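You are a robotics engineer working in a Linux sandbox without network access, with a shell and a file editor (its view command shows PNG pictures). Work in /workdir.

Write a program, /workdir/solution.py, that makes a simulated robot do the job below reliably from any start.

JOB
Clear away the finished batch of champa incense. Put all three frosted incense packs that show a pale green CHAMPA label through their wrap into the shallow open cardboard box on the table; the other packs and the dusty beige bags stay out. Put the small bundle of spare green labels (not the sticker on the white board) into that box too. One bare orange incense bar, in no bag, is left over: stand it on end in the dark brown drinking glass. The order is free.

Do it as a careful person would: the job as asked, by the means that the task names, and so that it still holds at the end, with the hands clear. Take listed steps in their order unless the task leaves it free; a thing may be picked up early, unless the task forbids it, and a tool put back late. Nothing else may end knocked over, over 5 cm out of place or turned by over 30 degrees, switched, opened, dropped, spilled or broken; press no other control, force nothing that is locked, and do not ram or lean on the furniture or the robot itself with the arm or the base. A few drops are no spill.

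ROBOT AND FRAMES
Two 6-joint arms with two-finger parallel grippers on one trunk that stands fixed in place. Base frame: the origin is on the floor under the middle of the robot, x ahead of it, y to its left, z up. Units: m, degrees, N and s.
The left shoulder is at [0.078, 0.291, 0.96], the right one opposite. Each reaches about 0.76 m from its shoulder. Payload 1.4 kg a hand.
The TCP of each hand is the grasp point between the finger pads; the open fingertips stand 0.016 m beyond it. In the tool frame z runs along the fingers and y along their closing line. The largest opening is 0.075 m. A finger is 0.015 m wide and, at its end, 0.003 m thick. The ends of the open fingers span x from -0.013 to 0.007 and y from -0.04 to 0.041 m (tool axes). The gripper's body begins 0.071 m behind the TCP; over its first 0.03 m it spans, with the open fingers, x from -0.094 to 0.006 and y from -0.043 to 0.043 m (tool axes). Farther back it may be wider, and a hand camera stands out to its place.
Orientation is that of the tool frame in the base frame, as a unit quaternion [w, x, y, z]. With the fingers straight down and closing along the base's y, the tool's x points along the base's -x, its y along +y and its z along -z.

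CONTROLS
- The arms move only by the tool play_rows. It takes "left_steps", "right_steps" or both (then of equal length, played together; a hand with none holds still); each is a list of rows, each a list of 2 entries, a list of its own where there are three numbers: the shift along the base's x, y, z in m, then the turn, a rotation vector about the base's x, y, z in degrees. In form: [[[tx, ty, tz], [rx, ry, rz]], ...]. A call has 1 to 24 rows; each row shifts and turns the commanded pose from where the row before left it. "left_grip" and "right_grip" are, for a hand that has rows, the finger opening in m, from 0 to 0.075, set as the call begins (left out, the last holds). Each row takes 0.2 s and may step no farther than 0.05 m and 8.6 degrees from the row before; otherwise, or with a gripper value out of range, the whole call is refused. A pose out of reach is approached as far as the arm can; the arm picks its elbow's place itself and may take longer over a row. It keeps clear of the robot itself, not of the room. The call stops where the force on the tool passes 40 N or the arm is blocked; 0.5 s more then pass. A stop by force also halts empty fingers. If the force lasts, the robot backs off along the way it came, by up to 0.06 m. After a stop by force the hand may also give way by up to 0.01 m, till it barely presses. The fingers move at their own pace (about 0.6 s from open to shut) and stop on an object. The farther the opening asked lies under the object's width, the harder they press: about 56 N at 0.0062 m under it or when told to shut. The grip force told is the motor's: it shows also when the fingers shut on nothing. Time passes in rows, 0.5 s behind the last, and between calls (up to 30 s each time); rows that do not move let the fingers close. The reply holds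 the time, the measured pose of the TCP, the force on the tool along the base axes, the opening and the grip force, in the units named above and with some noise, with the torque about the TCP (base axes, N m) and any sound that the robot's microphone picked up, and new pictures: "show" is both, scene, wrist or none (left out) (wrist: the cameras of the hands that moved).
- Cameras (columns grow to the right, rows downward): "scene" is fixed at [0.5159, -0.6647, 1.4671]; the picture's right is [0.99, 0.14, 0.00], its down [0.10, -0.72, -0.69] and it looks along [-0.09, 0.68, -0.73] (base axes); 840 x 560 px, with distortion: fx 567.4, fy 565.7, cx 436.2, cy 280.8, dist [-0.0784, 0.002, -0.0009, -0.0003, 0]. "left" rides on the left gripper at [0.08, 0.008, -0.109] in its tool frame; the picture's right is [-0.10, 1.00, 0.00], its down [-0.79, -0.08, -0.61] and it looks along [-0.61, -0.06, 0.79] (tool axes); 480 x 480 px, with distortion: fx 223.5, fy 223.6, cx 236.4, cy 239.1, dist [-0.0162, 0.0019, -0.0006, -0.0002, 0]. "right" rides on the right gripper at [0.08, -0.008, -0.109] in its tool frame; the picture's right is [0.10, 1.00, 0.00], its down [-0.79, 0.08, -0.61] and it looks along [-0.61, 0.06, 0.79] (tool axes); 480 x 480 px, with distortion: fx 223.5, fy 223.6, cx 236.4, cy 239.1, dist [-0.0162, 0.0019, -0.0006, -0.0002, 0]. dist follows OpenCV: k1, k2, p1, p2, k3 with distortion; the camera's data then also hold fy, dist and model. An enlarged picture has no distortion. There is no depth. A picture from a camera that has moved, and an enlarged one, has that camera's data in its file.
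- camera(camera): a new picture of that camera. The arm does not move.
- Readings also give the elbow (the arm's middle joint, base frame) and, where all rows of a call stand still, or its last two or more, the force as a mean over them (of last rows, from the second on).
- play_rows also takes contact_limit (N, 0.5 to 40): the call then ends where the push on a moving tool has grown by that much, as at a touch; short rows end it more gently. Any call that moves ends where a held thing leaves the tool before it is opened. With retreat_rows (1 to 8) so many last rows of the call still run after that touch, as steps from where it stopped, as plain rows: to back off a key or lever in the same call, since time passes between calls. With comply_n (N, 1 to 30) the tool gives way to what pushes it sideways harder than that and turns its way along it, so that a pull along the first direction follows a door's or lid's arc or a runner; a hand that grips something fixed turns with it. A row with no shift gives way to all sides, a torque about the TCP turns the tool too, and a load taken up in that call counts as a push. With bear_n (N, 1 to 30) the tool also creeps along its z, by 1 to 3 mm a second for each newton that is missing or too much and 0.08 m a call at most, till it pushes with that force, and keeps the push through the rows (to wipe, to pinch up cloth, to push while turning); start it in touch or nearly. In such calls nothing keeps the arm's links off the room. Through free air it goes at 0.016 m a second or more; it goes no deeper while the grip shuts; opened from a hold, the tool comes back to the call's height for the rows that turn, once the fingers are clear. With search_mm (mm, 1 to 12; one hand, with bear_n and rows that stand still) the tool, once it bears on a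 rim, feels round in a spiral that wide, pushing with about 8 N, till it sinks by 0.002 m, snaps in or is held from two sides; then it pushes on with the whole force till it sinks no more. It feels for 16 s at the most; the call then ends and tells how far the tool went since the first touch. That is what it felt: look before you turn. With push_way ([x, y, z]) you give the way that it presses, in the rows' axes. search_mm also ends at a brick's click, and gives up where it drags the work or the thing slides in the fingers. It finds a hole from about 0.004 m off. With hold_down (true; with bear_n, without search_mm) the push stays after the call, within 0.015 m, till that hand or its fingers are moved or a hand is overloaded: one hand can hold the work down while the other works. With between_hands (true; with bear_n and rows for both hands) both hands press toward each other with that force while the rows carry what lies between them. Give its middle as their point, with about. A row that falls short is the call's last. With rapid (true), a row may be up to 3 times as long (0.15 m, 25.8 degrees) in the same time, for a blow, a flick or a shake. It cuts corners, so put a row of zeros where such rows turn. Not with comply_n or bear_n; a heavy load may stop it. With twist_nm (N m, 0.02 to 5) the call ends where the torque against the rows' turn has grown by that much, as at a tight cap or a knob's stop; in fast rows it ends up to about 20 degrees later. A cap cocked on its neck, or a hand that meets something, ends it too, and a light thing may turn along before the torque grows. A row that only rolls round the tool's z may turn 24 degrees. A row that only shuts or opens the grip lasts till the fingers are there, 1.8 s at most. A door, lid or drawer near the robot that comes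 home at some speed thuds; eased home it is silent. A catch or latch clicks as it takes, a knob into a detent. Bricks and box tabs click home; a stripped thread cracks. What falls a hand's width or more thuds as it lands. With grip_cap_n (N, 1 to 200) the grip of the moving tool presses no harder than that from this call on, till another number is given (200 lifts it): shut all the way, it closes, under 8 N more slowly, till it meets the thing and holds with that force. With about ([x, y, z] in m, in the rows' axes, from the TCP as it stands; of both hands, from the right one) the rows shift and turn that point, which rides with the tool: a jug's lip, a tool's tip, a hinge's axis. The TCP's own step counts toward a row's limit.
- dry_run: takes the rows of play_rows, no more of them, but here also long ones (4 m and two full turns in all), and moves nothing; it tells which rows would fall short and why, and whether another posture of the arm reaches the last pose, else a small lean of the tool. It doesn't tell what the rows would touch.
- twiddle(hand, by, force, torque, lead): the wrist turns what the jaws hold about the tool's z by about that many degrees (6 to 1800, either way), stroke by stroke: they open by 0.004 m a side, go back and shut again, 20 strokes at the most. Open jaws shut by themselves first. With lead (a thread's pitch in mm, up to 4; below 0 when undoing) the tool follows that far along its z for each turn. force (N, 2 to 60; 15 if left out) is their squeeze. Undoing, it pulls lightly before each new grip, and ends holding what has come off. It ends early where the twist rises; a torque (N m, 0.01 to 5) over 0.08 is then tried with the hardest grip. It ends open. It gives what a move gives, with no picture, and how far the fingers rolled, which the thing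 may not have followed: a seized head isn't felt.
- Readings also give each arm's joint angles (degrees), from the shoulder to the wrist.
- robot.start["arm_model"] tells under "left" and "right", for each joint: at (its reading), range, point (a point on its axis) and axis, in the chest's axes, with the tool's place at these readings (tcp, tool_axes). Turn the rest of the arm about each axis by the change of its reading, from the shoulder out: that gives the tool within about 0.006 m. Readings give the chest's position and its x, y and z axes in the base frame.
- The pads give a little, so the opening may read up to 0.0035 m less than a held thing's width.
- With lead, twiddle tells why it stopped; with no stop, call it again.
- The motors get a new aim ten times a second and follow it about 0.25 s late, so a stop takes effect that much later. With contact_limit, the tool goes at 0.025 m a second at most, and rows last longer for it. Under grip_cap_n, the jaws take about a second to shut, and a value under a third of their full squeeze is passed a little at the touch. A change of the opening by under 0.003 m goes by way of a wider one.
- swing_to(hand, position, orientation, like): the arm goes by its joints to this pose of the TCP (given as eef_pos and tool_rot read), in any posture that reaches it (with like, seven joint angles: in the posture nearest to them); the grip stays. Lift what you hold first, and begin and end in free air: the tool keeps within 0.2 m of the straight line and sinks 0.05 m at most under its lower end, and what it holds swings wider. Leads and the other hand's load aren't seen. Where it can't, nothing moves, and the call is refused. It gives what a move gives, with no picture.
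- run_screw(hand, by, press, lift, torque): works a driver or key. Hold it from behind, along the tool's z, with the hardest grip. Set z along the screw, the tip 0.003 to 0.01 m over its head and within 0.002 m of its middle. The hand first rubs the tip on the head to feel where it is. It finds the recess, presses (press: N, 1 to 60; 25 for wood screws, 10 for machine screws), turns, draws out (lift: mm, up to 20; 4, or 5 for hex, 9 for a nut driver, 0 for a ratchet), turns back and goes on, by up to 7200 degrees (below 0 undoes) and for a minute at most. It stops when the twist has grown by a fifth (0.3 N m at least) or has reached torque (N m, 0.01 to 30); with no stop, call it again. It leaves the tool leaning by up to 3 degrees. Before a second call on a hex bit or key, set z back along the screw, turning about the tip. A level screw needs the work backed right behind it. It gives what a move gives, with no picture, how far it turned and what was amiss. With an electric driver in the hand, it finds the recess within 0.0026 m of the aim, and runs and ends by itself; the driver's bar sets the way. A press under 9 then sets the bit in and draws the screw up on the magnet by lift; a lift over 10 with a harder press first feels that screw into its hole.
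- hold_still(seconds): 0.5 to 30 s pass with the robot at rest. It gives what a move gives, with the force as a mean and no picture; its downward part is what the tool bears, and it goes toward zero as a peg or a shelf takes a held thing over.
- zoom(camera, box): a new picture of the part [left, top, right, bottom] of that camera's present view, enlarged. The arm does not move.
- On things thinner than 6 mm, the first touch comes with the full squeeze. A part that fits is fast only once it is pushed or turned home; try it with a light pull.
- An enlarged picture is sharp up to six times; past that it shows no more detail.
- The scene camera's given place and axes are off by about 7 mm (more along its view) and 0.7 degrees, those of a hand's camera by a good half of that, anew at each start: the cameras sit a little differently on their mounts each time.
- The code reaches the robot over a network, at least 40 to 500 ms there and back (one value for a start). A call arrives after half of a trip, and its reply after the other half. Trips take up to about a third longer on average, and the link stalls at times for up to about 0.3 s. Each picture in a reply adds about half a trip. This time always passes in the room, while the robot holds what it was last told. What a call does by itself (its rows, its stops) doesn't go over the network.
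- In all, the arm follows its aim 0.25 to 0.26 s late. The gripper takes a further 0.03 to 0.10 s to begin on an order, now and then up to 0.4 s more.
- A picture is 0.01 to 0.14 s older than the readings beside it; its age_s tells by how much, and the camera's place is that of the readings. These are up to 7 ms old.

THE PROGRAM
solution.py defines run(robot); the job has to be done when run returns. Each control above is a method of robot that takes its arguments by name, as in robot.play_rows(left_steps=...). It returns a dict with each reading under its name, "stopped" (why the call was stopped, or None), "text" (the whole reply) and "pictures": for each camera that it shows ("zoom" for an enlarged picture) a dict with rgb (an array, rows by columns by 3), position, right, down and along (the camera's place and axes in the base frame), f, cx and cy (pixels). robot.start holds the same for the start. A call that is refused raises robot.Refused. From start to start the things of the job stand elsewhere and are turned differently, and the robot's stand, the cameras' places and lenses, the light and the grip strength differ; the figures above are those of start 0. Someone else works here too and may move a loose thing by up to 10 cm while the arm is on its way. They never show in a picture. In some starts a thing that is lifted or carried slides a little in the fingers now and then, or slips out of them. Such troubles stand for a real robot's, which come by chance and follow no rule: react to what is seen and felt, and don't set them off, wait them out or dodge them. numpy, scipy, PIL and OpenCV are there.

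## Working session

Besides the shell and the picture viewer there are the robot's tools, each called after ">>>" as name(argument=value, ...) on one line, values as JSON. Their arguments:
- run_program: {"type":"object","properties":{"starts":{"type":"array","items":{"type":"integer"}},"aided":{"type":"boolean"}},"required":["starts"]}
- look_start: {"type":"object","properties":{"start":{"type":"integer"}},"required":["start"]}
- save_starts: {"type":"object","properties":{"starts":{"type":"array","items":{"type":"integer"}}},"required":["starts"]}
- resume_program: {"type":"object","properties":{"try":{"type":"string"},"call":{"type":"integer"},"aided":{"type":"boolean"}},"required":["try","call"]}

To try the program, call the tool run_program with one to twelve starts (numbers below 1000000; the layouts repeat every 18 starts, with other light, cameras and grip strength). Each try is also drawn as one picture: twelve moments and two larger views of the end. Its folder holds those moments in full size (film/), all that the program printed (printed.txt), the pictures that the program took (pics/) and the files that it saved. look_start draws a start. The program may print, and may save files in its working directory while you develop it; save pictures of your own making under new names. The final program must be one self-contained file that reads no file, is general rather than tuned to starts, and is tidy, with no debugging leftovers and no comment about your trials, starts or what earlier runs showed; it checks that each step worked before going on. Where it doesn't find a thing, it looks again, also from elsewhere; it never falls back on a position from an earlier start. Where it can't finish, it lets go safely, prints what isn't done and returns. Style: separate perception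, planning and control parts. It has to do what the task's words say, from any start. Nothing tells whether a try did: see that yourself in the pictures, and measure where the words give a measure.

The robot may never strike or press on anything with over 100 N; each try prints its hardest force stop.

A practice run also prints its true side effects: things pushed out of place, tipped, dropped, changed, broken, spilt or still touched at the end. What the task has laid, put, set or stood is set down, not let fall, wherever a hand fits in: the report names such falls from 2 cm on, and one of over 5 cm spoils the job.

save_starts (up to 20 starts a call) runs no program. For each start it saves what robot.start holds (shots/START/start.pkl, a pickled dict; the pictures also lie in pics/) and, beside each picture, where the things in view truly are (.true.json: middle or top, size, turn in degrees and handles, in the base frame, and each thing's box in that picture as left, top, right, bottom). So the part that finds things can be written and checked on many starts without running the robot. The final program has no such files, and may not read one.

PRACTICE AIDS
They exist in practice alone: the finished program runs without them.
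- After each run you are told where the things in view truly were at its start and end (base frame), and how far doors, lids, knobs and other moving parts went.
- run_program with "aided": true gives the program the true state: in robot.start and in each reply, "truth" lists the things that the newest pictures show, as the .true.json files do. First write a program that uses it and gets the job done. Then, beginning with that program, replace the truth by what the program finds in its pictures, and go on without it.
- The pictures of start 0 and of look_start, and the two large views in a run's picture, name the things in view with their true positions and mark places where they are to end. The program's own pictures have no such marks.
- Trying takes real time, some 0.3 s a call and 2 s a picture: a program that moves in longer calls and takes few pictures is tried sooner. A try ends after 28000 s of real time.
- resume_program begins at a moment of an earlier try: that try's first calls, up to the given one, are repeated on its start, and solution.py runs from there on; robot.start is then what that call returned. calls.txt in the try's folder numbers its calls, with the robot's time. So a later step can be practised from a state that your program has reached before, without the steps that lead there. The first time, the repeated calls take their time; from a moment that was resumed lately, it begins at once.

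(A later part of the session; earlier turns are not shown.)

View /workdir/pics/a.png

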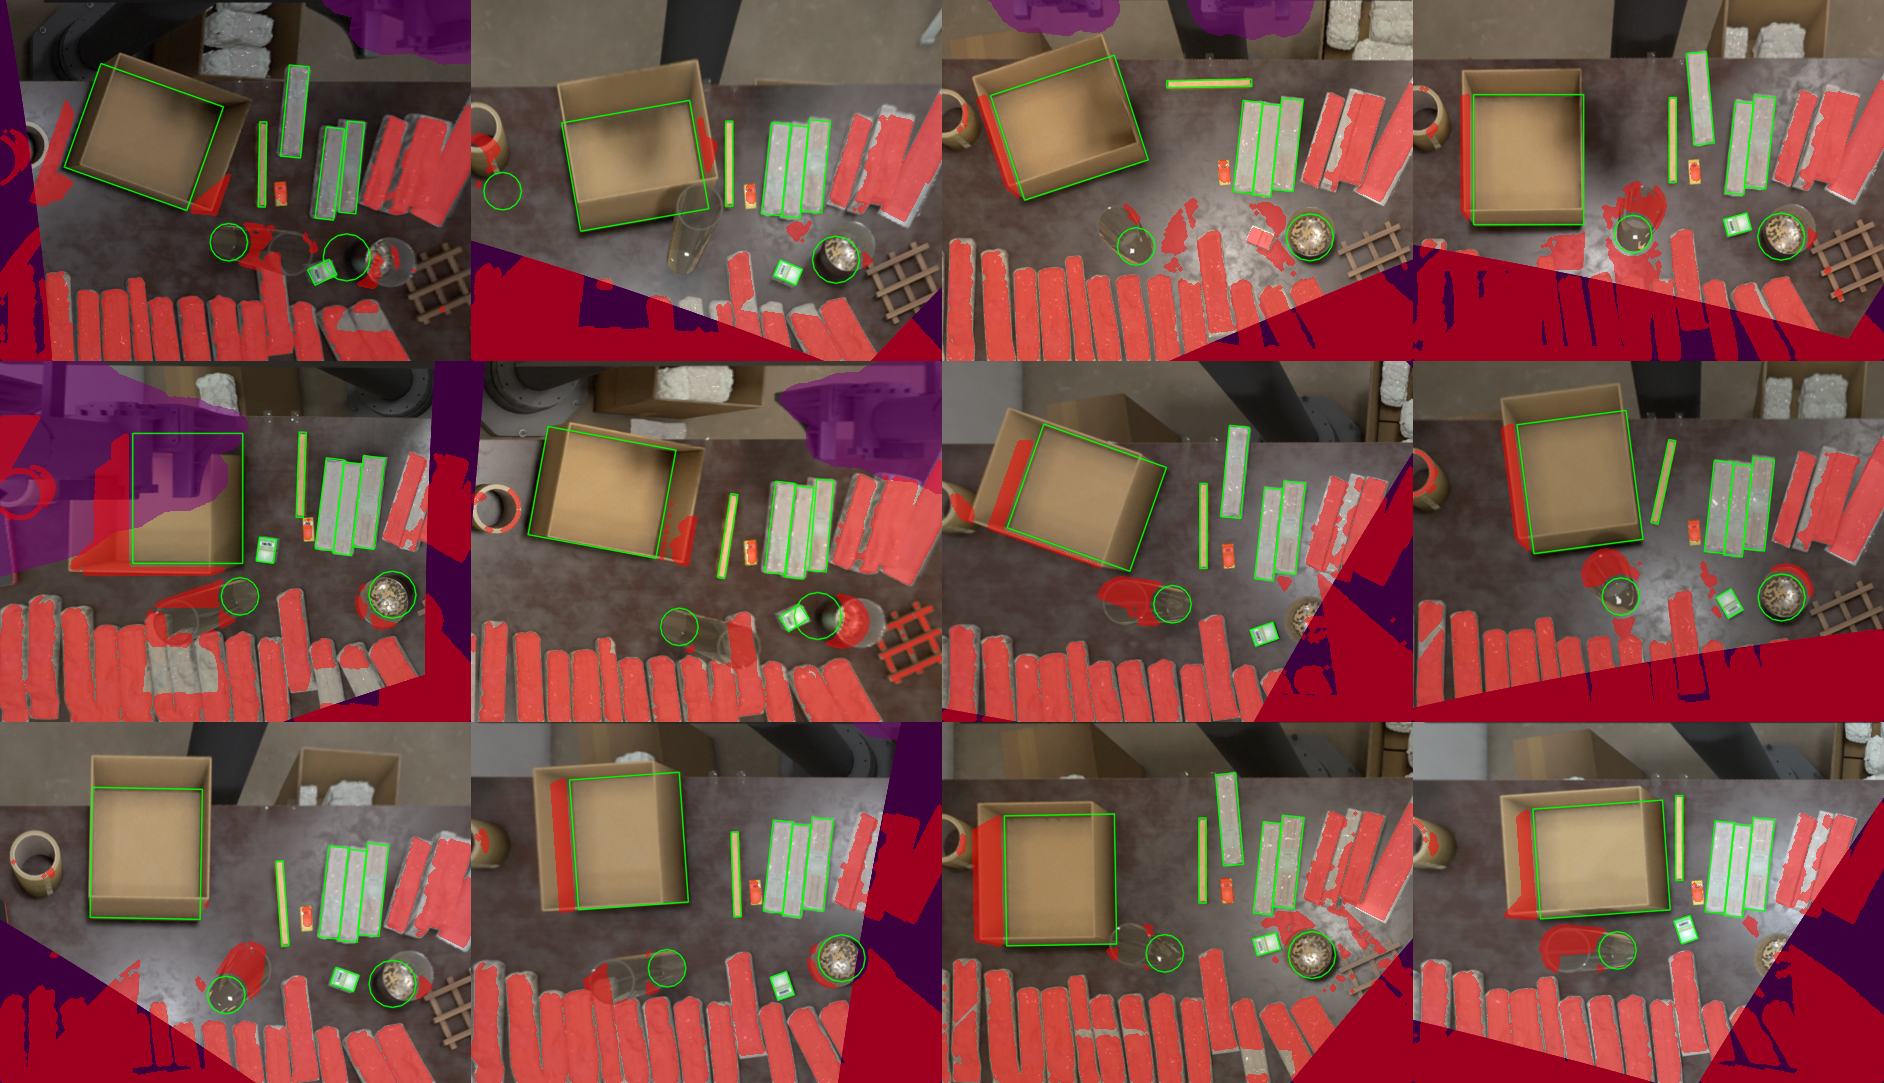

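```bash
cd /workdir; ls; wc -l src/*; cat src/00_head.py src/10_geometry.py
```

```text
dev
pics
runs
shots
solution.py
src
start0
   18 src/00_head.py
   89 src/10_geometry.py
  255 src/20_views.py
  393 src/30_things.py
  755 total
"""Clear away a batch of champa incense.

The three CHAMPA packs and the bundle of spare labels go into the cardboard box, and the bare
bar is stood on end in the glass.  The file has five parts: geometry, perception, planning,
control and the job itself.  Lengths are in metres and angles in radians unless a name says
otherwise; all poses are in the robot's base frame.
"""
import itertools
from dataclasses import dataclass, field, replace

import cv2
import numpy as np
from scipy import ndimage
from scipy.optimize import least_squares
from scipy.spatial.transform import Rotation

cv2.setNumThreads(1)

# ======================================================================================
# Geometry: the robot's build and the sizes of the things
# ======================================================================================

DEG = np.pi / 180
UP = np.array([0.0, 0.0, 1.0])
HANDS = ("left", "right")
SIDE = {"left": 1, "right": -1}

TABLE_Z = 0.75
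STAND_EDGE = 0.15                            # the robot's own stand reaches this far ahead
WORK_AREA = (0.14, 0.86, -0.50, 0.44)        # x0, x1, y0, y1: what the arms can get at

MAX_OPENING = 0.075
FINGER_TIP = 0.016                           # how far the fingertips stand beyond the TCP
# A finger's cross-sections in the tool frame: z, x from, x to, thickness.
FINGER_SECTIONS = np.array([(0.016, -0.006, 0.004, 0.002), (0.0, -0.013, 0.006, 0.006),
                            (-0.02, -0.032, 0.007, 0.012), (-0.04, -0.06, 0.007, 0.019),
                            (-0.055, -0.094, 0.007, 0.024), (-0.075, -0.094, 0.007, 0.024)])
HAND_CAMERA = np.array([0.088, 0.0, -0.119])
SHOULDER = np.array([0.06, 0.3, 0.96])       # the left arm's first axis; the right is opposite
SHOULDER_OFFSET = 0.02
UPPER_ARM = 0.264
FOREARM = (0.245, 0.06)
WRIST_LINK = 0.074
WRIST_IN_TOOL = np.array([-0.044, 0.0, -0.1662])


def unit(angle):
    """The level unit vector(s) at this heading."""
    return np.stack([np.cos(angle), np.sin(angle)], -1)


def wrap(angle, period=2 * np.pi):
    return (angle + period / 2) % period - period / 2


def turn(vector):
    """Rotation matrix of a rotation vector."""
    return Rotation.from_rotvec(vector).as_matrix()


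def turn_between(first, second):
    """The rotation vector, in base axes, that takes one orientation to another."""
    return Rotation.from_matrix(second @ first.T).as_rotvec()


def tool_axes(heading, pitch=0.0, roll=0.0):
    """A tool that points down with its camera behind it, leaning ahead and then to the left."""
    angles = np.stack(np.broadcast_arrays(heading, -np.asarray(pitch, float), roll), -1)
    matrices = Rotation.from_euler("ZYX", angles.reshape(-1, 3)).as_matrix()
    return (matrices * [-1, 1, -1]).reshape(angles.shape[:-1] + (3, 3))


def read_pose(reply, hand):
    w, x, y, z = reply[hand + "_tool_rot"]
    return np.array(reply[hand + "_eef_pos"], float), Rotation.from_quat([x, y, z, w]).as_matrix()


def between(first, second, count):
    return np.linspace(np.asarray(first, float), np.asarray(second, float), count)


def finger_rings(opening, side):
    """The corners of one finger's cross-sections in the tool frame."""
    inner = side * opening / 2
    return np.array([[(a, inner, z), (b, inner, z), (b, inner + side * t, z), (a, inner + side * t, z)]
                     for z, a, b, t in FINGER_SECTIONS])


def arm_spheres(reply, hand):
    """Spheres (x, y, z, radius) that enclose an arm and its hand as they now stand."""
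    position, axes = read_pose(reply, hand)
    shoulder = SHOULDER * [1, SIDE[hand], 1]
    elbow = np.array(reply[hand + "_elbow"])
    reach = reply[hand + "_grip_width"] / 2
    in_tool = [(-0.044, 0, -0.24, 0.07), (-0.044, 0, -0.166, 0.1), (-0.044, 0, -0.1, 0.078),
               (0.03, 0, -0.122, 0.026), (0.06, 0, -0.122, 0.026), (*HAND_CAMERA, 0.032)]
    for side in (-1, 1):
        in_tool += [(-0.002, side * (reach + 0.003), 0.004, 0.016),
                    (-0.013, side * (reach + 0.006), -0.02, 0.026),
                    (-0.016, side * (reach + 0.011), -0.052, 0.032),
                    (-0.066, side * (reach + 0.011), -0.062, 0.036)]
    spheres = np.array(in_tool)
    spheres[:, :3] = position + spheres[:, :3] @ axes.T
    links = np.vstack([between(shoulder, elbow, 6), between(elbow, spheres[0, :3], 7)])
    return np.vstack([spheres, np.c_[links, np.full(len(links), 0.075)]])
```

```bash
cd /workdir; cat src/20_views.py
```

```text
# ======================================================================================
# Perception: pictures, their resampling onto level planes, and the cameras' true places
# ======================================================================================

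class Grid:
    """A raster over a level rectangle; rows run along its heading, columns to the left of it."""

    def __init__(self, centre, size, step, heading=0.0):
        self.step, self.heading = step, heading
        self.shape = tuple(int(round(s / step)) | 1 for s in size)
        self.centre = np.array(centre[:2], float)
        self.axes = np.array([unit(heading), unit(heading + np.pi / 2)])
        self.middle = (np.array(self.shape) - 1) / 2

    @classmethod
    def over(cls, area, step):
        x0, x1, y0, y1 = area
        return cls(((x0 + x1) / 2, (y0 + y1) / 2), (x1 - x0, y1 - y0), step)

    def place(self, cells):
        return self.centre + (np.asarray(cells) - self.middle) * self.step @ self.axes

    def cell(self, places):
        return (np.asarray(places)[..., :2] - self.centre) @ self.axes.T / self.step + self.middle

    def places(self):
        return self.place(np.moveaxis(np.indices(self.shape), 0, -1))


def at_height(places, z):
    places = np.asarray(places, float)[..., :2]
    return np.concatenate([places, np.broadcast_to(z, places.shape[:-1])[..., None]], -1)


class Rig:
    """How far a camera's carrier truly lies from where it is read, in the carrier's axes."""

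    def __init__(self):
        self.error = np.zeros(6)             # rotation vector, shift


class View:
    """One picture, the pose that it was taken from, and which of its pixels the robot hides."""

    def __init__(self, picture, camera, rig, reply):
        self.camera, self.rig, self.own_error = camera, rig, np.zeros(6)
        self.focal = np.array([picture["f"], picture.get("fy", picture["f"])], float)
        self.middle = np.array([picture["cx"], picture["cy"]], float)
        self.distortion = list(picture.get("dist", [0, 0, 0, 0, 0]))
        self.read_origin = np.array(picture["position"], float)
        self.read_axes = np.array([picture["right"], picture["down"], picture["along"]], float).T
        self.carrier = read_pose(reply, camera) if camera in HANDS else (self.read_origin, np.eye(3))
        rgb = np.asarray(picture["rgb"], np.uint8)
        self.pixels = np.dstack([rgb, np.full(rgb.shape[:2], 255, np.uint8)])
        self._hide_robot(reply)

    def pose(self, error=None):
        """The camera's true origin and axes."""
        error = self.rig.error + self.own_error if error is None else error
        pivot, frame = self.carrier
        rotation = turn(frame @ error[:3])
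        return pivot + frame @ error[3:] + rotation @ (self.read_origin - pivot), rotation @ self.read_axes

    def project(self, points, error=None):
        origin, axes = self.pose(error)
        local = (np.asarray(points) - origin) @ axes
        depth = np.maximum(local[..., 2], 1e-4)
        x, y = local[..., 0] / depth, local[..., 1] / depth
        k1, k2, p1, p2, _ = self.distortion
        r2 = np.minimum(x * x + y * y, 3.0)
        gain = 1 + k1 * r2 + k2 * r2 * r2
        x, y = (x * gain + 2 * p1 * np.clip(x * y, -3, 3) + p2 * (r2 + 2 * np.minimum(x * x, 3)),
                y * gain + 2 * p2 * np.clip(x * y, -3, 3) + p1 * (r2 + 2 * np.minimum(y * y, 3)))
        return np.clip(np.stack([x, y], -1) * self.focal + self.middle, -9999, 9999)

    def sample(self, points, blur=0.0):
        """Colours at an array of points (two leading axes), and whether each is truly seen."""
        pixels = cv2.GaussianBlur(self.pixels, (0, 0), blur) if blur > 0.4 else self.pixels
        taken = cv2.remap(pixels, self.project(points).astype(np.float32), None, cv2.INTER_LINEAR)
        return taken[..., :3].astype(np.float32), taken[..., 3] > 240

    def ortho(self, grid, z):
        """The picture as it would look from straight above if all lay at height z."""
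        return self.sample(at_height(grid.places(), z), 0.4 * grid.step / self.pixel_size(grid.centre))

    def pixel_size(self, place):
        origin, axes = self.pose()
        return max((at_height(place, TABLE_Z) - origin) @ axes[:, 2], 0.15) / self.focal[0]

    def hide(self, points, margin=2, error=None):
        """Mark the outline of these points as hidden."""
        mask = np.ascontiguousarray(self.pixels[..., 3])
        hull = cv2.convexHull(self.project(np.reshape(points, (-1, 3)), error).astype(np.int32))
        cv2.fillConvexPoly(mask, hull, 0)
        cv2.polylines(mask, [hull], True, 0, 2 * margin)
        self.pixels[..., 3] = mask

    def _hide_robot(self, reply):
        origin, axes = self.pose()
        circle = unit(np.arange(12) * np.pi / 6)
        for hand in HANDS:
            if hand == self.camera:
                position, tool = self.carrier
                for side in (-1, 1):
                    rings = position + finger_rings(reply[hand + "_grip_width"], side) @ tool.T
                    for k in range(len(rings) - 1):
                        self.hide(rings[k:k + 2], int(0.045 * self.focal[0]), np.zeros(6))
                plate = np.array(list(itertools.product((-0.094, 0.01), (-0.06, 0.06), (-0.07, -0.1))))
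                self.hide(position + plate @ tool.T, 8, np.zeros(6))
                continue
            for *centre, radius in arm_spheres(reply, hand):
                ray = centre - origin
                if ray @ axes[:, 2] > 1.2 * radius:
                    across = np.linalg.svd(ray[None])[2][1:]
                    self.hide(centre + 1.05 * radius * circle @ across)


def blur_seen(values, seen, sigma):
    """A Gaussian mean over the seen cells alone."""
    weight = cv2.GaussianBlur(seen.astype(np.float32), (0, 0), sigma) + 1e-4
    if values.ndim == 3:
        seen, weight = seen[..., None], weight[..., None]
    return cv2.GaussianBlur((values * seen).astype(np.float32), (0, 0), sigma) / weight


def log_colour(rgb):
    return np.log(rgb + 6.0)


def texture(view, grid, z, bare):
    """Fine pattern of brightness and of red against green; if `bare`, of the dark table alone."""
    rgb, seen = view.ortho(grid, z)
    logs = log_colour(rgb)
    planes = np.dstack([logs.mean(2), 3 * (logs[..., 0] - logs[..., 1])])
    if bare and seen.any():
        light = planes[..., 0]
        steep = np.hypot(*np.gradient(light)) / grid.step > 60
        things = (light > np.percentile(light[seen], 25) + 0.7) | steep
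        seen &= ~ndimage.binary_dilation(things & seen, iterations=2)
    fine = blur_seen(planes, seen, 0.002 / grid.step) - blur_seen(planes, seen, 0.010 / grid.step)
    contrast = np.sqrt(blur_seen(fine * fine, seen, 0.008 / grid.step) + 0.03 ** 2)
    return (fine / contrast * seen[..., None]).astype(np.float32), seen


class Registration:
    """Finds the cameras' true poses by matching hand pictures of the table with scene pictures."""

    THINGS_Z = TABLE_Z + 0.009
    SCENE_SPREAD = np.array([0.6 * DEG] * 3 + [0.007] * 3)
    HAND_SPREAD = np.array([3.0 * DEG] * 3 + [0.003] * 3)
    POSTURE_SPREAD = np.array([0.7 * DEG] * 3 + [0.002] * 3)

    def __init__(self, rigs):
        self.rigs = rigs
        self.matches = {}                    # hand view -> (scene view, both views' rays, which are bare)

    def add(self, pairs):
        """Take in (scene view, hand view) pairs, matching from coarse to fine."""
        for step, patch, reach, slack in ((0.004, 0.09, 0.1, 0.008), (0.003, 0.07, 0.03, 0.004),
                                          (0.002, 0.05, 0.012, 0.002), (0.002, 0.05, 0.008, 0.0012)):
            for scene, view in pairs:
                kinds = (False, True) if reach < 0.02 else (False,)
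                found = [self._match(scene, view, step, patch, reach, bare) for bare in kinds]
                self.matches[view] = (scene, *(np.concatenate(part) for part in zip(*found)))
            self._solve(slack)

    def _match(self, scene, view, step, patch, reach, bare):
        grid, z = Grid(view.carrier[0], (0.9, 1.0), step), TABLE_Z if bare else self.THINGS_Z
        (fixed, fixed_seen), (moving, moving_seen) = (texture(v, grid, z, bare) for v in (scene, view))
        half, search = int(patch / step / 2), int(reach / step)
        origin = view.pose()[0]
        found = []
        for i, j in itertools.product(*(range(half + search, n - half - search, half) for n in grid.shape)):
            box = np.s_[i - half:i + half + 1, j - half:j + half + 1]
            oblique = np.linalg.norm(grid.place((i, j)) - origin[:2]) / (origin[2] - TABLE_Z)
            if oblique > 1.9 or min(moving_seen[box].mean(), fixed_seen[box].mean()) < 0.55:
                continue
            around = fixed[i - half - search:i + half + search + 1, j - half - search:j + half + search + 1]
            scores = cv2.matchTemplate(around, moving[box], cv2.TM_CCOEFF_NORMED)
            peak = np.unravel_index(scores.argmax(), scores.shape)
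            if scores[peak] > 0.4 and all(0 < p < 2 * search for p in peak):
                found.append((i, j, *(refine_peak(scores, peak) - search)))
        found = np.array(found).reshape(-1, 4)
        if search * step > 0.05 and len(found):
            found = found[self._consensus(found, 0.012 / step)]
        places = grid.place(found[:, :2] + found[:, 2:]), grid.place(found[:, :2])
        rays = [(at_height(p, z) - v.pose()[0]) @ v.pose()[1] for p, v in zip(places, (scene, view))]
        return (*rays, np.full(len(found), bare))

    @staticmethod
    def _consensus(found, tolerance):
        """The matches that agree with the best-supported smooth field of shifts."""
        random = np.random.default_rng(0)
        basis = np.c_[found[:, :2] - found[:, :2].mean(0), np.ones(len(found))]
        best = np.zeros(len(found), bool)
        for _ in range(600):
            some = random.integers(len(found), size=3)
            model = np.linalg.lstsq(basis[some], found[some, 2:], rcond=None)[0]
            agree = np.linalg.norm(basis @ model - found[:, 2:], axis=1) < tolerance
            if np.abs(model[:2]).max() < 0.3 and agree.sum() > best.sum():
                best = agree
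        return best

    def _misses(self, view, scene_error, hand_error, slack):
        """How far the matched rays miss each other, allowing for the unknown height of things."""
        scene, *rays, bare = self.matches[view]
        z, doubt = np.where(bare, TABLE_Z, self.THINGS_Z)[:, None], np.where(bare, 0.0, 0.02)
        hits, leans = [], []
        for camera, error, ray in zip((scene, view), (scene_error, hand_error), rays):
            origin, axes = camera.pose(error)
            ray = ray @ axes.T
            leans.append(ray[:, :2] / np.minimum(ray[:, 2:], -1e-3))
            hits.append(origin[:2] + leans[-1] * (z - origin[2]))
        miss, parallax = hits[0] - hits[1], leans[0] - leans[1]
        length = np.linalg.norm(parallax, axis=1) + 1e-6
        along = parallax / length[:, None]
        return np.c_[(miss * along).sum(1) / np.hypot(slack, doubt * length),
                     (miss[:, 0] * along[:, 1] - miss[:, 1] * along[:, 0]) / slack]

    def _solve(self, slack):
        views, names = list(self.matches), ("scene",) + HANDS
        spread = np.array([self.SCENE_SPREAD] + [self.HAND_SPREAD] * 2 + [self.POSTURE_SPREAD] * len(views))

        def residuals(scaled):
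            errors = scaled.reshape(-1, 6) * spread
            parts = [scaled]
            for view, own in zip(views, errors[3:]):
                miss = self._misses(view, errors[0], errors[names.index(view.camera)] + own, slack)
                size = np.linalg.norm(miss, axis=1, keepdims=True) + 1e-9
                parts.append((0.5 * miss / size * np.sqrt(4 * np.log1p(size ** 2 / 4))).ravel())
            return np.concatenate(parts)

        start = np.array([self.rigs[n].error for n in names] + [v.own_error for v in views])
        errors = least_squares(residuals, (start / spread).ravel(), max_nfev=30).x.reshape(-1, 6) * spread
        for name, error in zip(names, errors):
            self.rigs[name].error = error
        for view, error in zip(views, errors[3:]):
            view.own_error = error

    def support(self, view):
        """How many of a hand picture's matches fit the solution."""
        misses = self._misses(view, self.rigs["scene"].error, view.rig.error + view.own_error, 0.0015)
        return int((np.linalg.norm(misses, axis=1) < 1.5).sum())


def refine_peak(scores, peak):
    """The place of a maximum between the cells, from a parabola along each axis."""
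    place = np.array(peak, float)
    for axis, step in enumerate(np.eye(scores.ndim, dtype=int)):
        if 0 < peak[axis] < scores.shape[axis] - 1:
            before, here, after = (scores[tuple(peak + k * step)] for k in (-1, 0, 1))
            place[axis] += (before - after) / (2 * min(before - 2 * here + after, -1e-9))
    return place
```

```bash
cd /workdir; cat src/30_things.py
```

```text
# ======================================================================================
# Perception: finding the things
# ======================================================================================

@dataclass(frozen=True, eq=False)
class Thing:
    """A block or an upright round thing on a level surface; `heading` is that of its length."""
    kind: str
    centre: np.ndarray
    heading: float
    size: tuple                              # length, width, height
    score: float = 1.0
    foot: float = TABLE_Z

    @property
    def axes(self):
        return np.array([unit(self.heading), unit(self.heading + np.pi / 2)])

    def local(self, places):
        return (np.asarray(places)[..., :2] - self.centre) @ self.axes.T

    def outside(self, places):
        """How far places lie outside its outline (below zero: inside)."""
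        if self.kind in ROUND:
            return np.linalg.norm(self.local(places), axis=-1) - self.size[0] / 2
        excess = np.abs(self.local(places)) - np.array(self.size[:2]) / 2
        return np.linalg.norm(np.maximum(excess, 0), axis=-1) + np.minimum(excess.max(-1), 0)

    def spine(self, count=9):
        return self.centre + np.outer(np.linspace(-0.5, 0.5, count) * self.size[0], self.axes[0])

    def corners(self):
        signs = np.array([(1, 1), (1, -1), (-1, -1), (-1, 1)])
        return self.centre + signs * np.array(self.size[:2]) / 2 @ self.axes


SIZES = {"pack": (0.183, 0.038, 0.014), "bar": (0.17, 0.014, 0.011), "bundle": (0.048, 0.034, 0.011),
         "box": (0.26, 0.22, 0.07), "glass": (0.075, 0.075, 0.125), "bowl": (0.094, 0.094, 0.041)}
ROUND = ("glass", "bowl")
BOX_WALL = 0.005
BOX_FLOOR = TABLE_Z + 0.004


class Strips:
    """Means of a feature over rectangles that lie at a fixed offset from every cell of a raster."""

    def __init__(self, features, seen, source, grid, reach):
        corner = source.cell(grid.place((0, 0)))
        self.warp = np.c_[(source.axes @ grid.axes.T)[::-1, ::-1], corner[::-1]]
        self.features, self.grid, self.pad = features, grid, int(reach / grid.step) + 2
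        self.shape = tuple(n - 2 * self.pad for n in grid.shape)
        self.turned = {"seen": (self._turn(seen) > 0.99).astype(np.float32)}
        self.means = {}

    def mean(self, name, along, across):
        """NaN where less than half of the rectangle is seen."""
        (i, rows), (j, columns) = (self._span(*sorted(limits)) for limits in (along, across))
        if (name, rows, columns) not in self.means:
            if name not in self.turned:
                self.turned[name] = self._turn(self.features[name]) * self.turned["seen"]
            share, total = (cv2.blur(self.turned[n], (columns, rows), anchor=(0, 0)) for n in ("seen", name))
            self.means[name, rows, columns] = total / np.where(share > 0.5, share, np.float32("nan"))
        return self.means[name, rows, columns][i:i + self.shape[0], j:j + self.shape[1]]

    def _turn(self, values):
        return cv2.warpAffine(values.astype(np.float32), self.warp, self.grid.shape[::-1],
                              flags=cv2.INTER_LINEAR | cv2.WARP_INVERSE_MAP)

    def _span(self, low, high):
        count = int(round((high - low) / self.grid.step + 1e-6)) + 1
        return self.pad + int(round((low + high) / 2 / self.grid.step - (count - 1) / 2)), count


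def colour_features(rgb, seen, step):
    """Brightness without glints, three hues, and the dark lines that seams and outlines make."""
    logs = log_colour(rgb)
    red, green, blue = np.moveaxis(logs, -1, 0)

    def disc(diameter):
        return cv2.getStructuringElement(cv2.MORPH_ELLIPSE, (max(3, int(diameter / step) | 1),) * 2)

    light = logs.mean(2)
    calm = cv2.morphologyEx(light, cv2.MORPH_OPEN, disc(0.005))
    seam = np.clip(cv2.dilate(np.where(seen, calm, 0), disc(0.007)) - light - 0.03, 0, 0.12) / 0.12
    ridge = cv2.morphologyEx(light, cv2.MORPH_TOPHAT, disc(0.012))
    rim = np.tanh(ridge / 0.15) * np.clip((red - blue) / 0.45, 0, 1)
    return {"light": light, "calm": calm, "green": green - red, "warm": red - blue,
            "orange": red + 1.5 * (red - blue), "seam": seam, "rim": rim}


def average(parts, default):
    return np.mean([np.nan_to_num(part, nan=default) for part in parts], 0)


def pieces(half, count):
    limits = np.linspace(-half, half, count + 1)
    return list(zip(limits, limits[1:]))


def bar_score(strips, size):
    """An orange strip, set off from both sides all along and from beyond its ends."""
    half, core = size[0] / 2, (-0.005, 0.005)
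    parts = []
    for along in pieces(half - 0.004, 4):
        beside = np.fmax(*(strips.mean("orange", along, (s * 0.011, s * 0.016)) for s in (-1, 1)))
        parts.append(np.tanh(strips.mean("orange", along, core) - beside))
    ends = [np.tanh(0.6 * (strips.mean("orange", (s * (half - 0.012), s * half), core)
                           - strips.mean("orange", (s * (half + 0.001), s * (half + 0.013)), core)))
            for s in (-1, 1)]
    hue = np.clip(strips.mean("warm", (-half, half), core) / 0.5, 0, 1)
    return hue * (0.7 * average(parts, 0.4) + 0.3 * average(ends, 0.2))


def bundle_score(strips, size):
    """A patch that is greener and brighter than what lies on each of its four sides."""
    along, across = (-size[0] / 2, size[0] / 2), (-size[1] / 2, size[1] / 2)
    sides = [((s * (along[1] + 0.001), s * (along[1] + 0.009)), across) for s in (-1, 1)]
    sides += [(along, (s * (across[1] + 0.001), s * (across[1] + 0.009))) for s in (-1, 1)]

    def tone(*where):
        return (2.0 * strips.mean("green", *where) + 0.25 * strips.mean("light", *where)
                - 0.3 * strips.mean("warm", *where))

    inside = tone(along, across)
    contrasts = np.array([np.nan_to_num(np.tanh(inside - tone(*side)), nan=0.2) for side in sides])
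    return (0.4 * contrasts.mean(0) + 0.6 * contrasts.min(0)
            + np.clip(strips.mean("green", along, across), -0.3, 0.15))


def box_score(strips, size):
    """A thin light line of cardboard all round."""
    parts = []
    for axis, sign in itertools.product((0, 1), (-1, 1)):
        middle = size[axis] / 2 - 0.002
        for piece in pieces(size[1 - axis] / 2 - 0.01, 3):
            def line(offset):
                band = (sign * (middle + offset),) * 2
                return strips.mean("rim", *((band, piece) if axis == 0 else (piece, band)))

            parts.append(np.fmax(line(-0.001), line(0.001)) - np.fmin(line(-0.008), line(0.008)))
    return average(parts, 0.25)


def label_contrast(strips, size):
    """How much greener a pack's greenest label-sized part is than the parts next to that."""
    across = (0.004 - size[1] / 2, size[1] / 2 - 0.004)
    best = np.full(strips.shape, -1, np.float32)
    for middle in np.arange(-0.048, 0.049, 0.008):
        label = np.fmin(*(strips.mean("green", (middle - 0.02, middle + 0.02), (0, a)) for a in across))
        rest = np.fmax(*(strips.mean("green", (middle + s * 0.028, middle + s * 0.044), across) for s in (-1, 1)))
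        best = np.fmax(best, label - rest)
    return best


def wrap_score(strips, size):
    """A light, colourless strip with a seam or an outline along both sides and a step at its ends."""
    half, side = size[0] / 2, size[1] / 2
    core = (0.006 - side, side - 0.006)
    lines = [strips.mean("seam", along, (s * side,) * 2) for along in pieces(half - 0.01, 2) for s in (-1, 1)]
    ends = [np.tanh((strips.mean("calm", (s * (half - 0.012), s * (half - 0.001)), core)
                     - strips.mean("calm", (s * half, s * (half + 0.01)), core)) / 0.4) for s in (-1, 1)]
    rough = strips.mean("seam", (0.01 - half, half - 0.01), (0.004 - side, side - 0.004))
    tinted = np.clip(strips.mean("warm", (-half, half), core) - 0.25, 0, 1)
    return 0.6 * average(lines, 0.3) + 0.4 * average(ends, 0.2) - 0.8 * rough - 2 * tinted


def pack_score(strips, size):
    return wrap_score(strips, size) + np.clip(label_contrast(strips, size) / 0.05, 0, 1) - 1


@dataclass(frozen=True)
class Model:
    """How a kind of thing is looked for."""
    score: callable
    level: float                             # the height above its foot at which its outline is true
    coarse_step: float
    coarse_turn: float
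    least: float                             # the least score that counts as found
    widths: tuple = ()


MODELS = {"bar": Model(bar_score, 0.0055, 0.003, 4 * DEG, 0.45),
          "bundle": Model(bundle_score, 0.007, 0.003, 15 * DEG, 0.3),
          "box": Model(box_score, 0.07, 0.003, 2 * DEG, 0.4),
          "pack": Model(pack_score, 0.009, 0.002, 3 * DEG, 0.3, (0.034, 0.037, 0.04, 0.043))}


def scan(view, kind, centre, span, step, headings, widths, foot, keep=1):
    """The best poses of a thing whose middle lies within `span` (x, y) round `centre`."""
    model, (length, _, height) = MODELS[kind], SIZES[kind]
    reach = length / 2 + 0.016
    source = Grid(centre, np.array(span) + 2 * np.hypot(reach, max(widths) / 2 + 0.016), step)
    rgb, seen = view.ortho(source, foot + model.level)
    features = colour_features(rgb, seen, step)
    found = []
    for heading in headings:
        turned = np.abs([unit(heading), unit(heading + np.pi / 2)]) @ span
        grid = Grid(centre, turned + 2 * (reach + 3 * step), step, heading)
        strips = Strips(features, seen, source, grid, reach)
        for width in widths:
            scores = np.nan_to_num(model.score(strips, (length, width)), nan=-1)
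            peaks = np.argwhere((scores == cv2.dilate(scores, np.ones((7, 7)))) & (scores > 0.15))
            for peak in sorted(map(tuple, peaks), key=lambda p: -scores[p])[:2 * keep]:
                place = grid.place(refine_peak(scores, peak) + strips.pad)
                if (np.abs(place - centre) <= np.array(span) / 2).all():
                    found.append(Thing(kind, place, wrap(heading, np.pi), (length, width, height),
                                       float(scores[peak]), foot))
    return distinct(found)[:keep]


def distinct(things):
    """The best-scoring things that do not lie on one another, best first."""
    kept = []
    for thing in sorted(things, key=lambda t: -t.score):
        if all((other.outside(thing.spine()) < 0.3 * thing.size[1]).mean() < 0.3 for other in kept):
            kept.append(thing)
    return kept


def refit(view, thing, shift=0.012, swing=4 * DEG):
    """The thing's exact pose near where it is believed to be, or None if it is not there."""
    model = MODELS[thing.kind]
    fine_turn = model.coarse_turn / 4
    swing = max(swing, model.coarse_turn)
    step = 0.0015 if thing.kind == "box" else 0.001
    best = scan(view, thing.kind, thing.centre, (2 * shift, 2 * shift), step,
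                thing.heading + np.arange(-swing, swing + 1e-6, fine_turn),
                model.widths or thing.size[1:2], thing.foot)
    return best[0] if best and best[0].score > model.least else None


def search(view, kind, area, keep):
    """Rough poses of the likeliest things of a kind anywhere in an area."""
    model, (x0, x1, y0, y1) = MODELS[kind], area
    return scan(view, kind, np.array([x0 + x1, y0 + y1]) / 2, (x1 - x0, y1 - y0), model.coarse_step,
                np.arange(0, np.pi, model.coarse_turn), SIZES[kind][1:2], TABLE_Z, keep)


def ring_scores(view, kind, grid):
    """For each cell, how well the edges round it follow the rim of a round thing standing there."""
    diameter, _, height = SIZES[kind]
    rgb, seen = view.ortho(grid, TABLE_Z + height)
    logs = cv2.GaussianBlur(log_colour(rgb), (0, 0), 0.7)
    planes = np.dstack([logs.mean(2), 1.5 * (logs[..., 0] - logs[..., 2]), 1.5 * (logs[..., 1] - logs[..., 0])])
    slope = np.gradient(planes, grid.step, axis=0) + 1j * np.gradient(planes, grid.step, axis=1)
    seen = cv2.erode(seen.astype(np.uint8), np.ones((5, 5)))
    edges = seen * (slope ** 2).sum(2) / ((np.abs(slope) ** 2).sum(2) + 20.0 ** 2)
    span = np.arange(-int(diameter / grid.step), int(diameter / grid.step) + 1) * grid.step
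    offsets = span[:, None] + 1j * span
    ring = np.clip((0.003 - np.abs(np.abs(offsets) - diameter / 2 + 0.0012)) / grid.step + 0.5, 0, 1)
    kernel = ring / ring.sum() * np.exp(2j * np.angle(offsets))

    def gathered(values, weights):
        return cv2.filter2D(values.astype(np.float32), -1, weights.astype(np.float32), borderType=cv2.BORDER_CONSTANT)

    fit = gathered(edges.real, kernel.real) + gathered(edges.imag, kernel.imag)
    return fit / np.maximum(gathered(seen, np.abs(kernel)), 0.7)


def ring_traits(view, thing):
    """Whether a ring is a thick cardboard-coloured band, and how busy and light it is inside."""
    radii, headings = thing.size[0] / 2 + np.arange(-0.032, 0.021, 0.001), np.arange(0, 2 * np.pi, 0.04)
    places = thing.centre + radii[:, None, None] * unit(headings)
    rgb, seen = view.sample(at_height(places, TABLE_Z + thing.size[2]))
    features = colour_features(rgb, seen, 0.001)
    profile = ndimage.uniform_filter1d(np.percentile(features["orange"], 35, axis=1), 5)
    band = profile[22:42].max() - np.percentile(features["orange"][-3:], 35)
    glow = np.percentile(features["light"][:26], 80) - np.median(features["light"][29:33])
    return band, features["seam"][:26].mean(), glow


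def find_round(view, kind, area):
    """The glass or the steel bowl; a roll of tape also shows a ring, but a thick brown one."""
    grid = Grid.over(np.array(area) + [-0.05, 0.05, -0.05, 0.05], 0.0015)
    scores = ring_scores(view, kind, grid)
    peaks = np.argwhere((scores == cv2.dilate(scores, np.ones((21, 21)))) & (scores > 0.45))
    for peak in sorted(map(tuple, peaks), key=lambda p: -scores[p])[:8]:
        thing = Thing(kind, grid.place(refine_peak(scores, peak)), 0.0, SIZES[kind], float(scores[peak]))
        band, busy, glow = ring_traits(view, thing)
        filled = glow > 0.35 and busy > 0.3
        if band < 0.9 and filled == (kind == "bowl") and within(thing.centre, area):
            return thing
    return None


def within(place, area):
    return area[0] <= place[0] <= area[1] and area[2] <= place[1] <= area[3]


def around(place, reach):
    return place[0] - reach, place[0] + reach, place[1] - reach, place[1] + reach


def find_box(view, area):
    """The box, sought round the largest light patch of cardboard colour."""
    grid = Grid.over(area, 0.005)
    rgb, seen = view.ortho(grid, TABLE_Z + SIZES["box"][2])
    logs = log_colour(rgb)
    cardboard = seen * (logs[..., 0] - logs[..., 2] > 0.5) * rgb[..., 0]
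    middle = cv2.GaussianBlur(cardboard, (0, 0), 0.07 / grid.step, borderType=cv2.BORDER_CONSTANT)
    rough = search(view, "box", around(grid.place(np.unravel_index(middle.argmax(), grid.shape)), 0.11), 1)
    return refit(view, rough[0]) if rough else None


def find_best(view, kind, area, apart=()):
    """The likeliest bar or bundle in an area that is not a part of one of the things `apart`."""
    rough = [t for t in search(view, kind, area, 6) if t.score > 0.7 * MODELS[kind].least
             and all(other.outside(t.centre) > 0 for other in apart)]
    found = [t for t in (refit(view, t) for t in rough[:2]) if t]
    return max(found, key=lambda t: t.score, default=None)


def pack_freshness(view, pack):
    """Green of a pack's label less the beige of its wrap: high for CHAMPA, low for the dusty bags."""
    grid = Grid(pack.centre, (pack.size[0] - 0.03, 0.02), 0.002, pack.heading)
    rgb, seen = view.ortho(grid, pack.foot + pack.size[2])
    if seen.mean() < 0.5:
        return -1.0
    red, green, blue = log_colour(rgb[seen]).T
    return float(np.percentile(green - red, 88) - np.median(red - blue))


def find_table_edge(views):
    """The x of the table's near edge: the long line across that all views agree on."""
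    grid = Grid.over((0.15, 0.44, -0.45, 0.45), 0.002)
    lines = 0
    for view in views:
        rgb, seen = view.ortho(grid, TABLE_Z)
        logs = cv2.blur(log_colour(rgb), (9, 1))
        planes = np.dstack([logs.mean(2), 4 * (logs[..., 1] - logs[..., 0])])
        steps = np.tanh(np.linalg.norm(planes[4:] - planes[:-4], axis=2) / 0.25) * (seen[4:] & seen[:-4])
        steps -= ndimage.median_filter(steps, (15, 1))
        rows, columns = np.indices(steps.shape)
        slanted = [ndimage.map_coordinates(steps, [rows + slope * (columns - grid.middle[1]), columns], order=1)
                   for slope in np.linspace(-0.03, 0.03, 13)]
        lines = lines + np.mean(slanted, 2).max(0)
    edges = grid.place(np.c_[np.arange(len(lines)) + 2, np.zeros(len(lines))])[:, 0]
    return float(edges[np.argmax(lines * (edges > STAND_EDGE + 0.025))])


def block_points(thing, margin=0.0):
    """The corners of a block, or points round the top and foot of a round thing."""
    if thing.kind in ROUND:
        outline = thing.centre + (thing.size[0] / 2 + margin) * unit(np.arange(16) * np.pi / 8)
    else:
        outline = replace(thing, size=tuple(np.array(thing.size) + 2 * margin)).corners()
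    return np.vstack([at_height(outline, thing.foot), at_height(outline, thing.foot + thing.size[2])])


class Clutter:
    """Where unnamed things lie on the table.

    The table is dark and the things on it are light, but so is its sheen.  Sheen moves with the
    viewpoint, so a place is bare if any view shows it dark, and stays so while it looks the same.
    """

    def __init__(self, edge):
        self.grid = Grid.over(WORK_AREA, 0.002)
        self.on_table = self.grid.places()[..., 0] > edge
        self.taken = self.on_table.copy()
        self.last_light = np.full(self.grid.shape, np.nan)
        self.named = np.zeros(self.grid.shape, bool)

    def update(self, scene_view, other_views, things):
        light, dark, seen = self._look(scene_view, things)
        change = light - self.last_light
        change -= np.nanmedian(change[seen & self.on_table]) if np.isfinite(change[seen]).any() else 0
        arrived = ndimage.binary_opening(seen & ~dark & (change > 0.3), iterations=2)
        named = np.any([t.outside(self.grid.places()) < 0.007 for t in things] + [~self.on_table], 0)
        self.taken = (self.taken | arrived) & ~dark & ~self.named & ~named
        for view in other_views:
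            self.taken &= ~self._look(view, things)[1]
        self.taken = ndimage.binary_opening(self.taken, iterations=2)
        self.last_light, self.named = np.where(seen, light, self.last_light), named

    def _look(self, view, things):
        rgb, seen = view.ortho(self.grid, TABLE_Z + 0.007)
        origin = view.pose()[0]
        for thing in things:
            if thing.size[2] > 0.03:
                points = block_points(thing, 0.004)
                stretch = (origin[2] - TABLE_Z) / np.maximum(origin[2] - points[:, 2:], 0.02)
                shadow = self.grid.cell(origin + (points - origin) * stretch)[:, ::-1].astype(np.int32)
                seen &= cv2.fillConvexPoly(np.ones(seen.shape, np.uint8), cv2.convexHull(shadow), 0) > 0
        logs = log_colour(rgb)
        light = logs.mean(2)
        if (seen & self.on_table).sum() < 1000:
            return light, np.zeros_like(seen), np.zeros_like(seen)
        low, high = np.percentile(light[seen & self.on_table], (20, 97))
        tinted = logs[..., 0] - logs[..., 2] > 0.55
        return light, seen & (light < low + np.where(tinted, 0.25, 0.6) * (high - low)), seen
```

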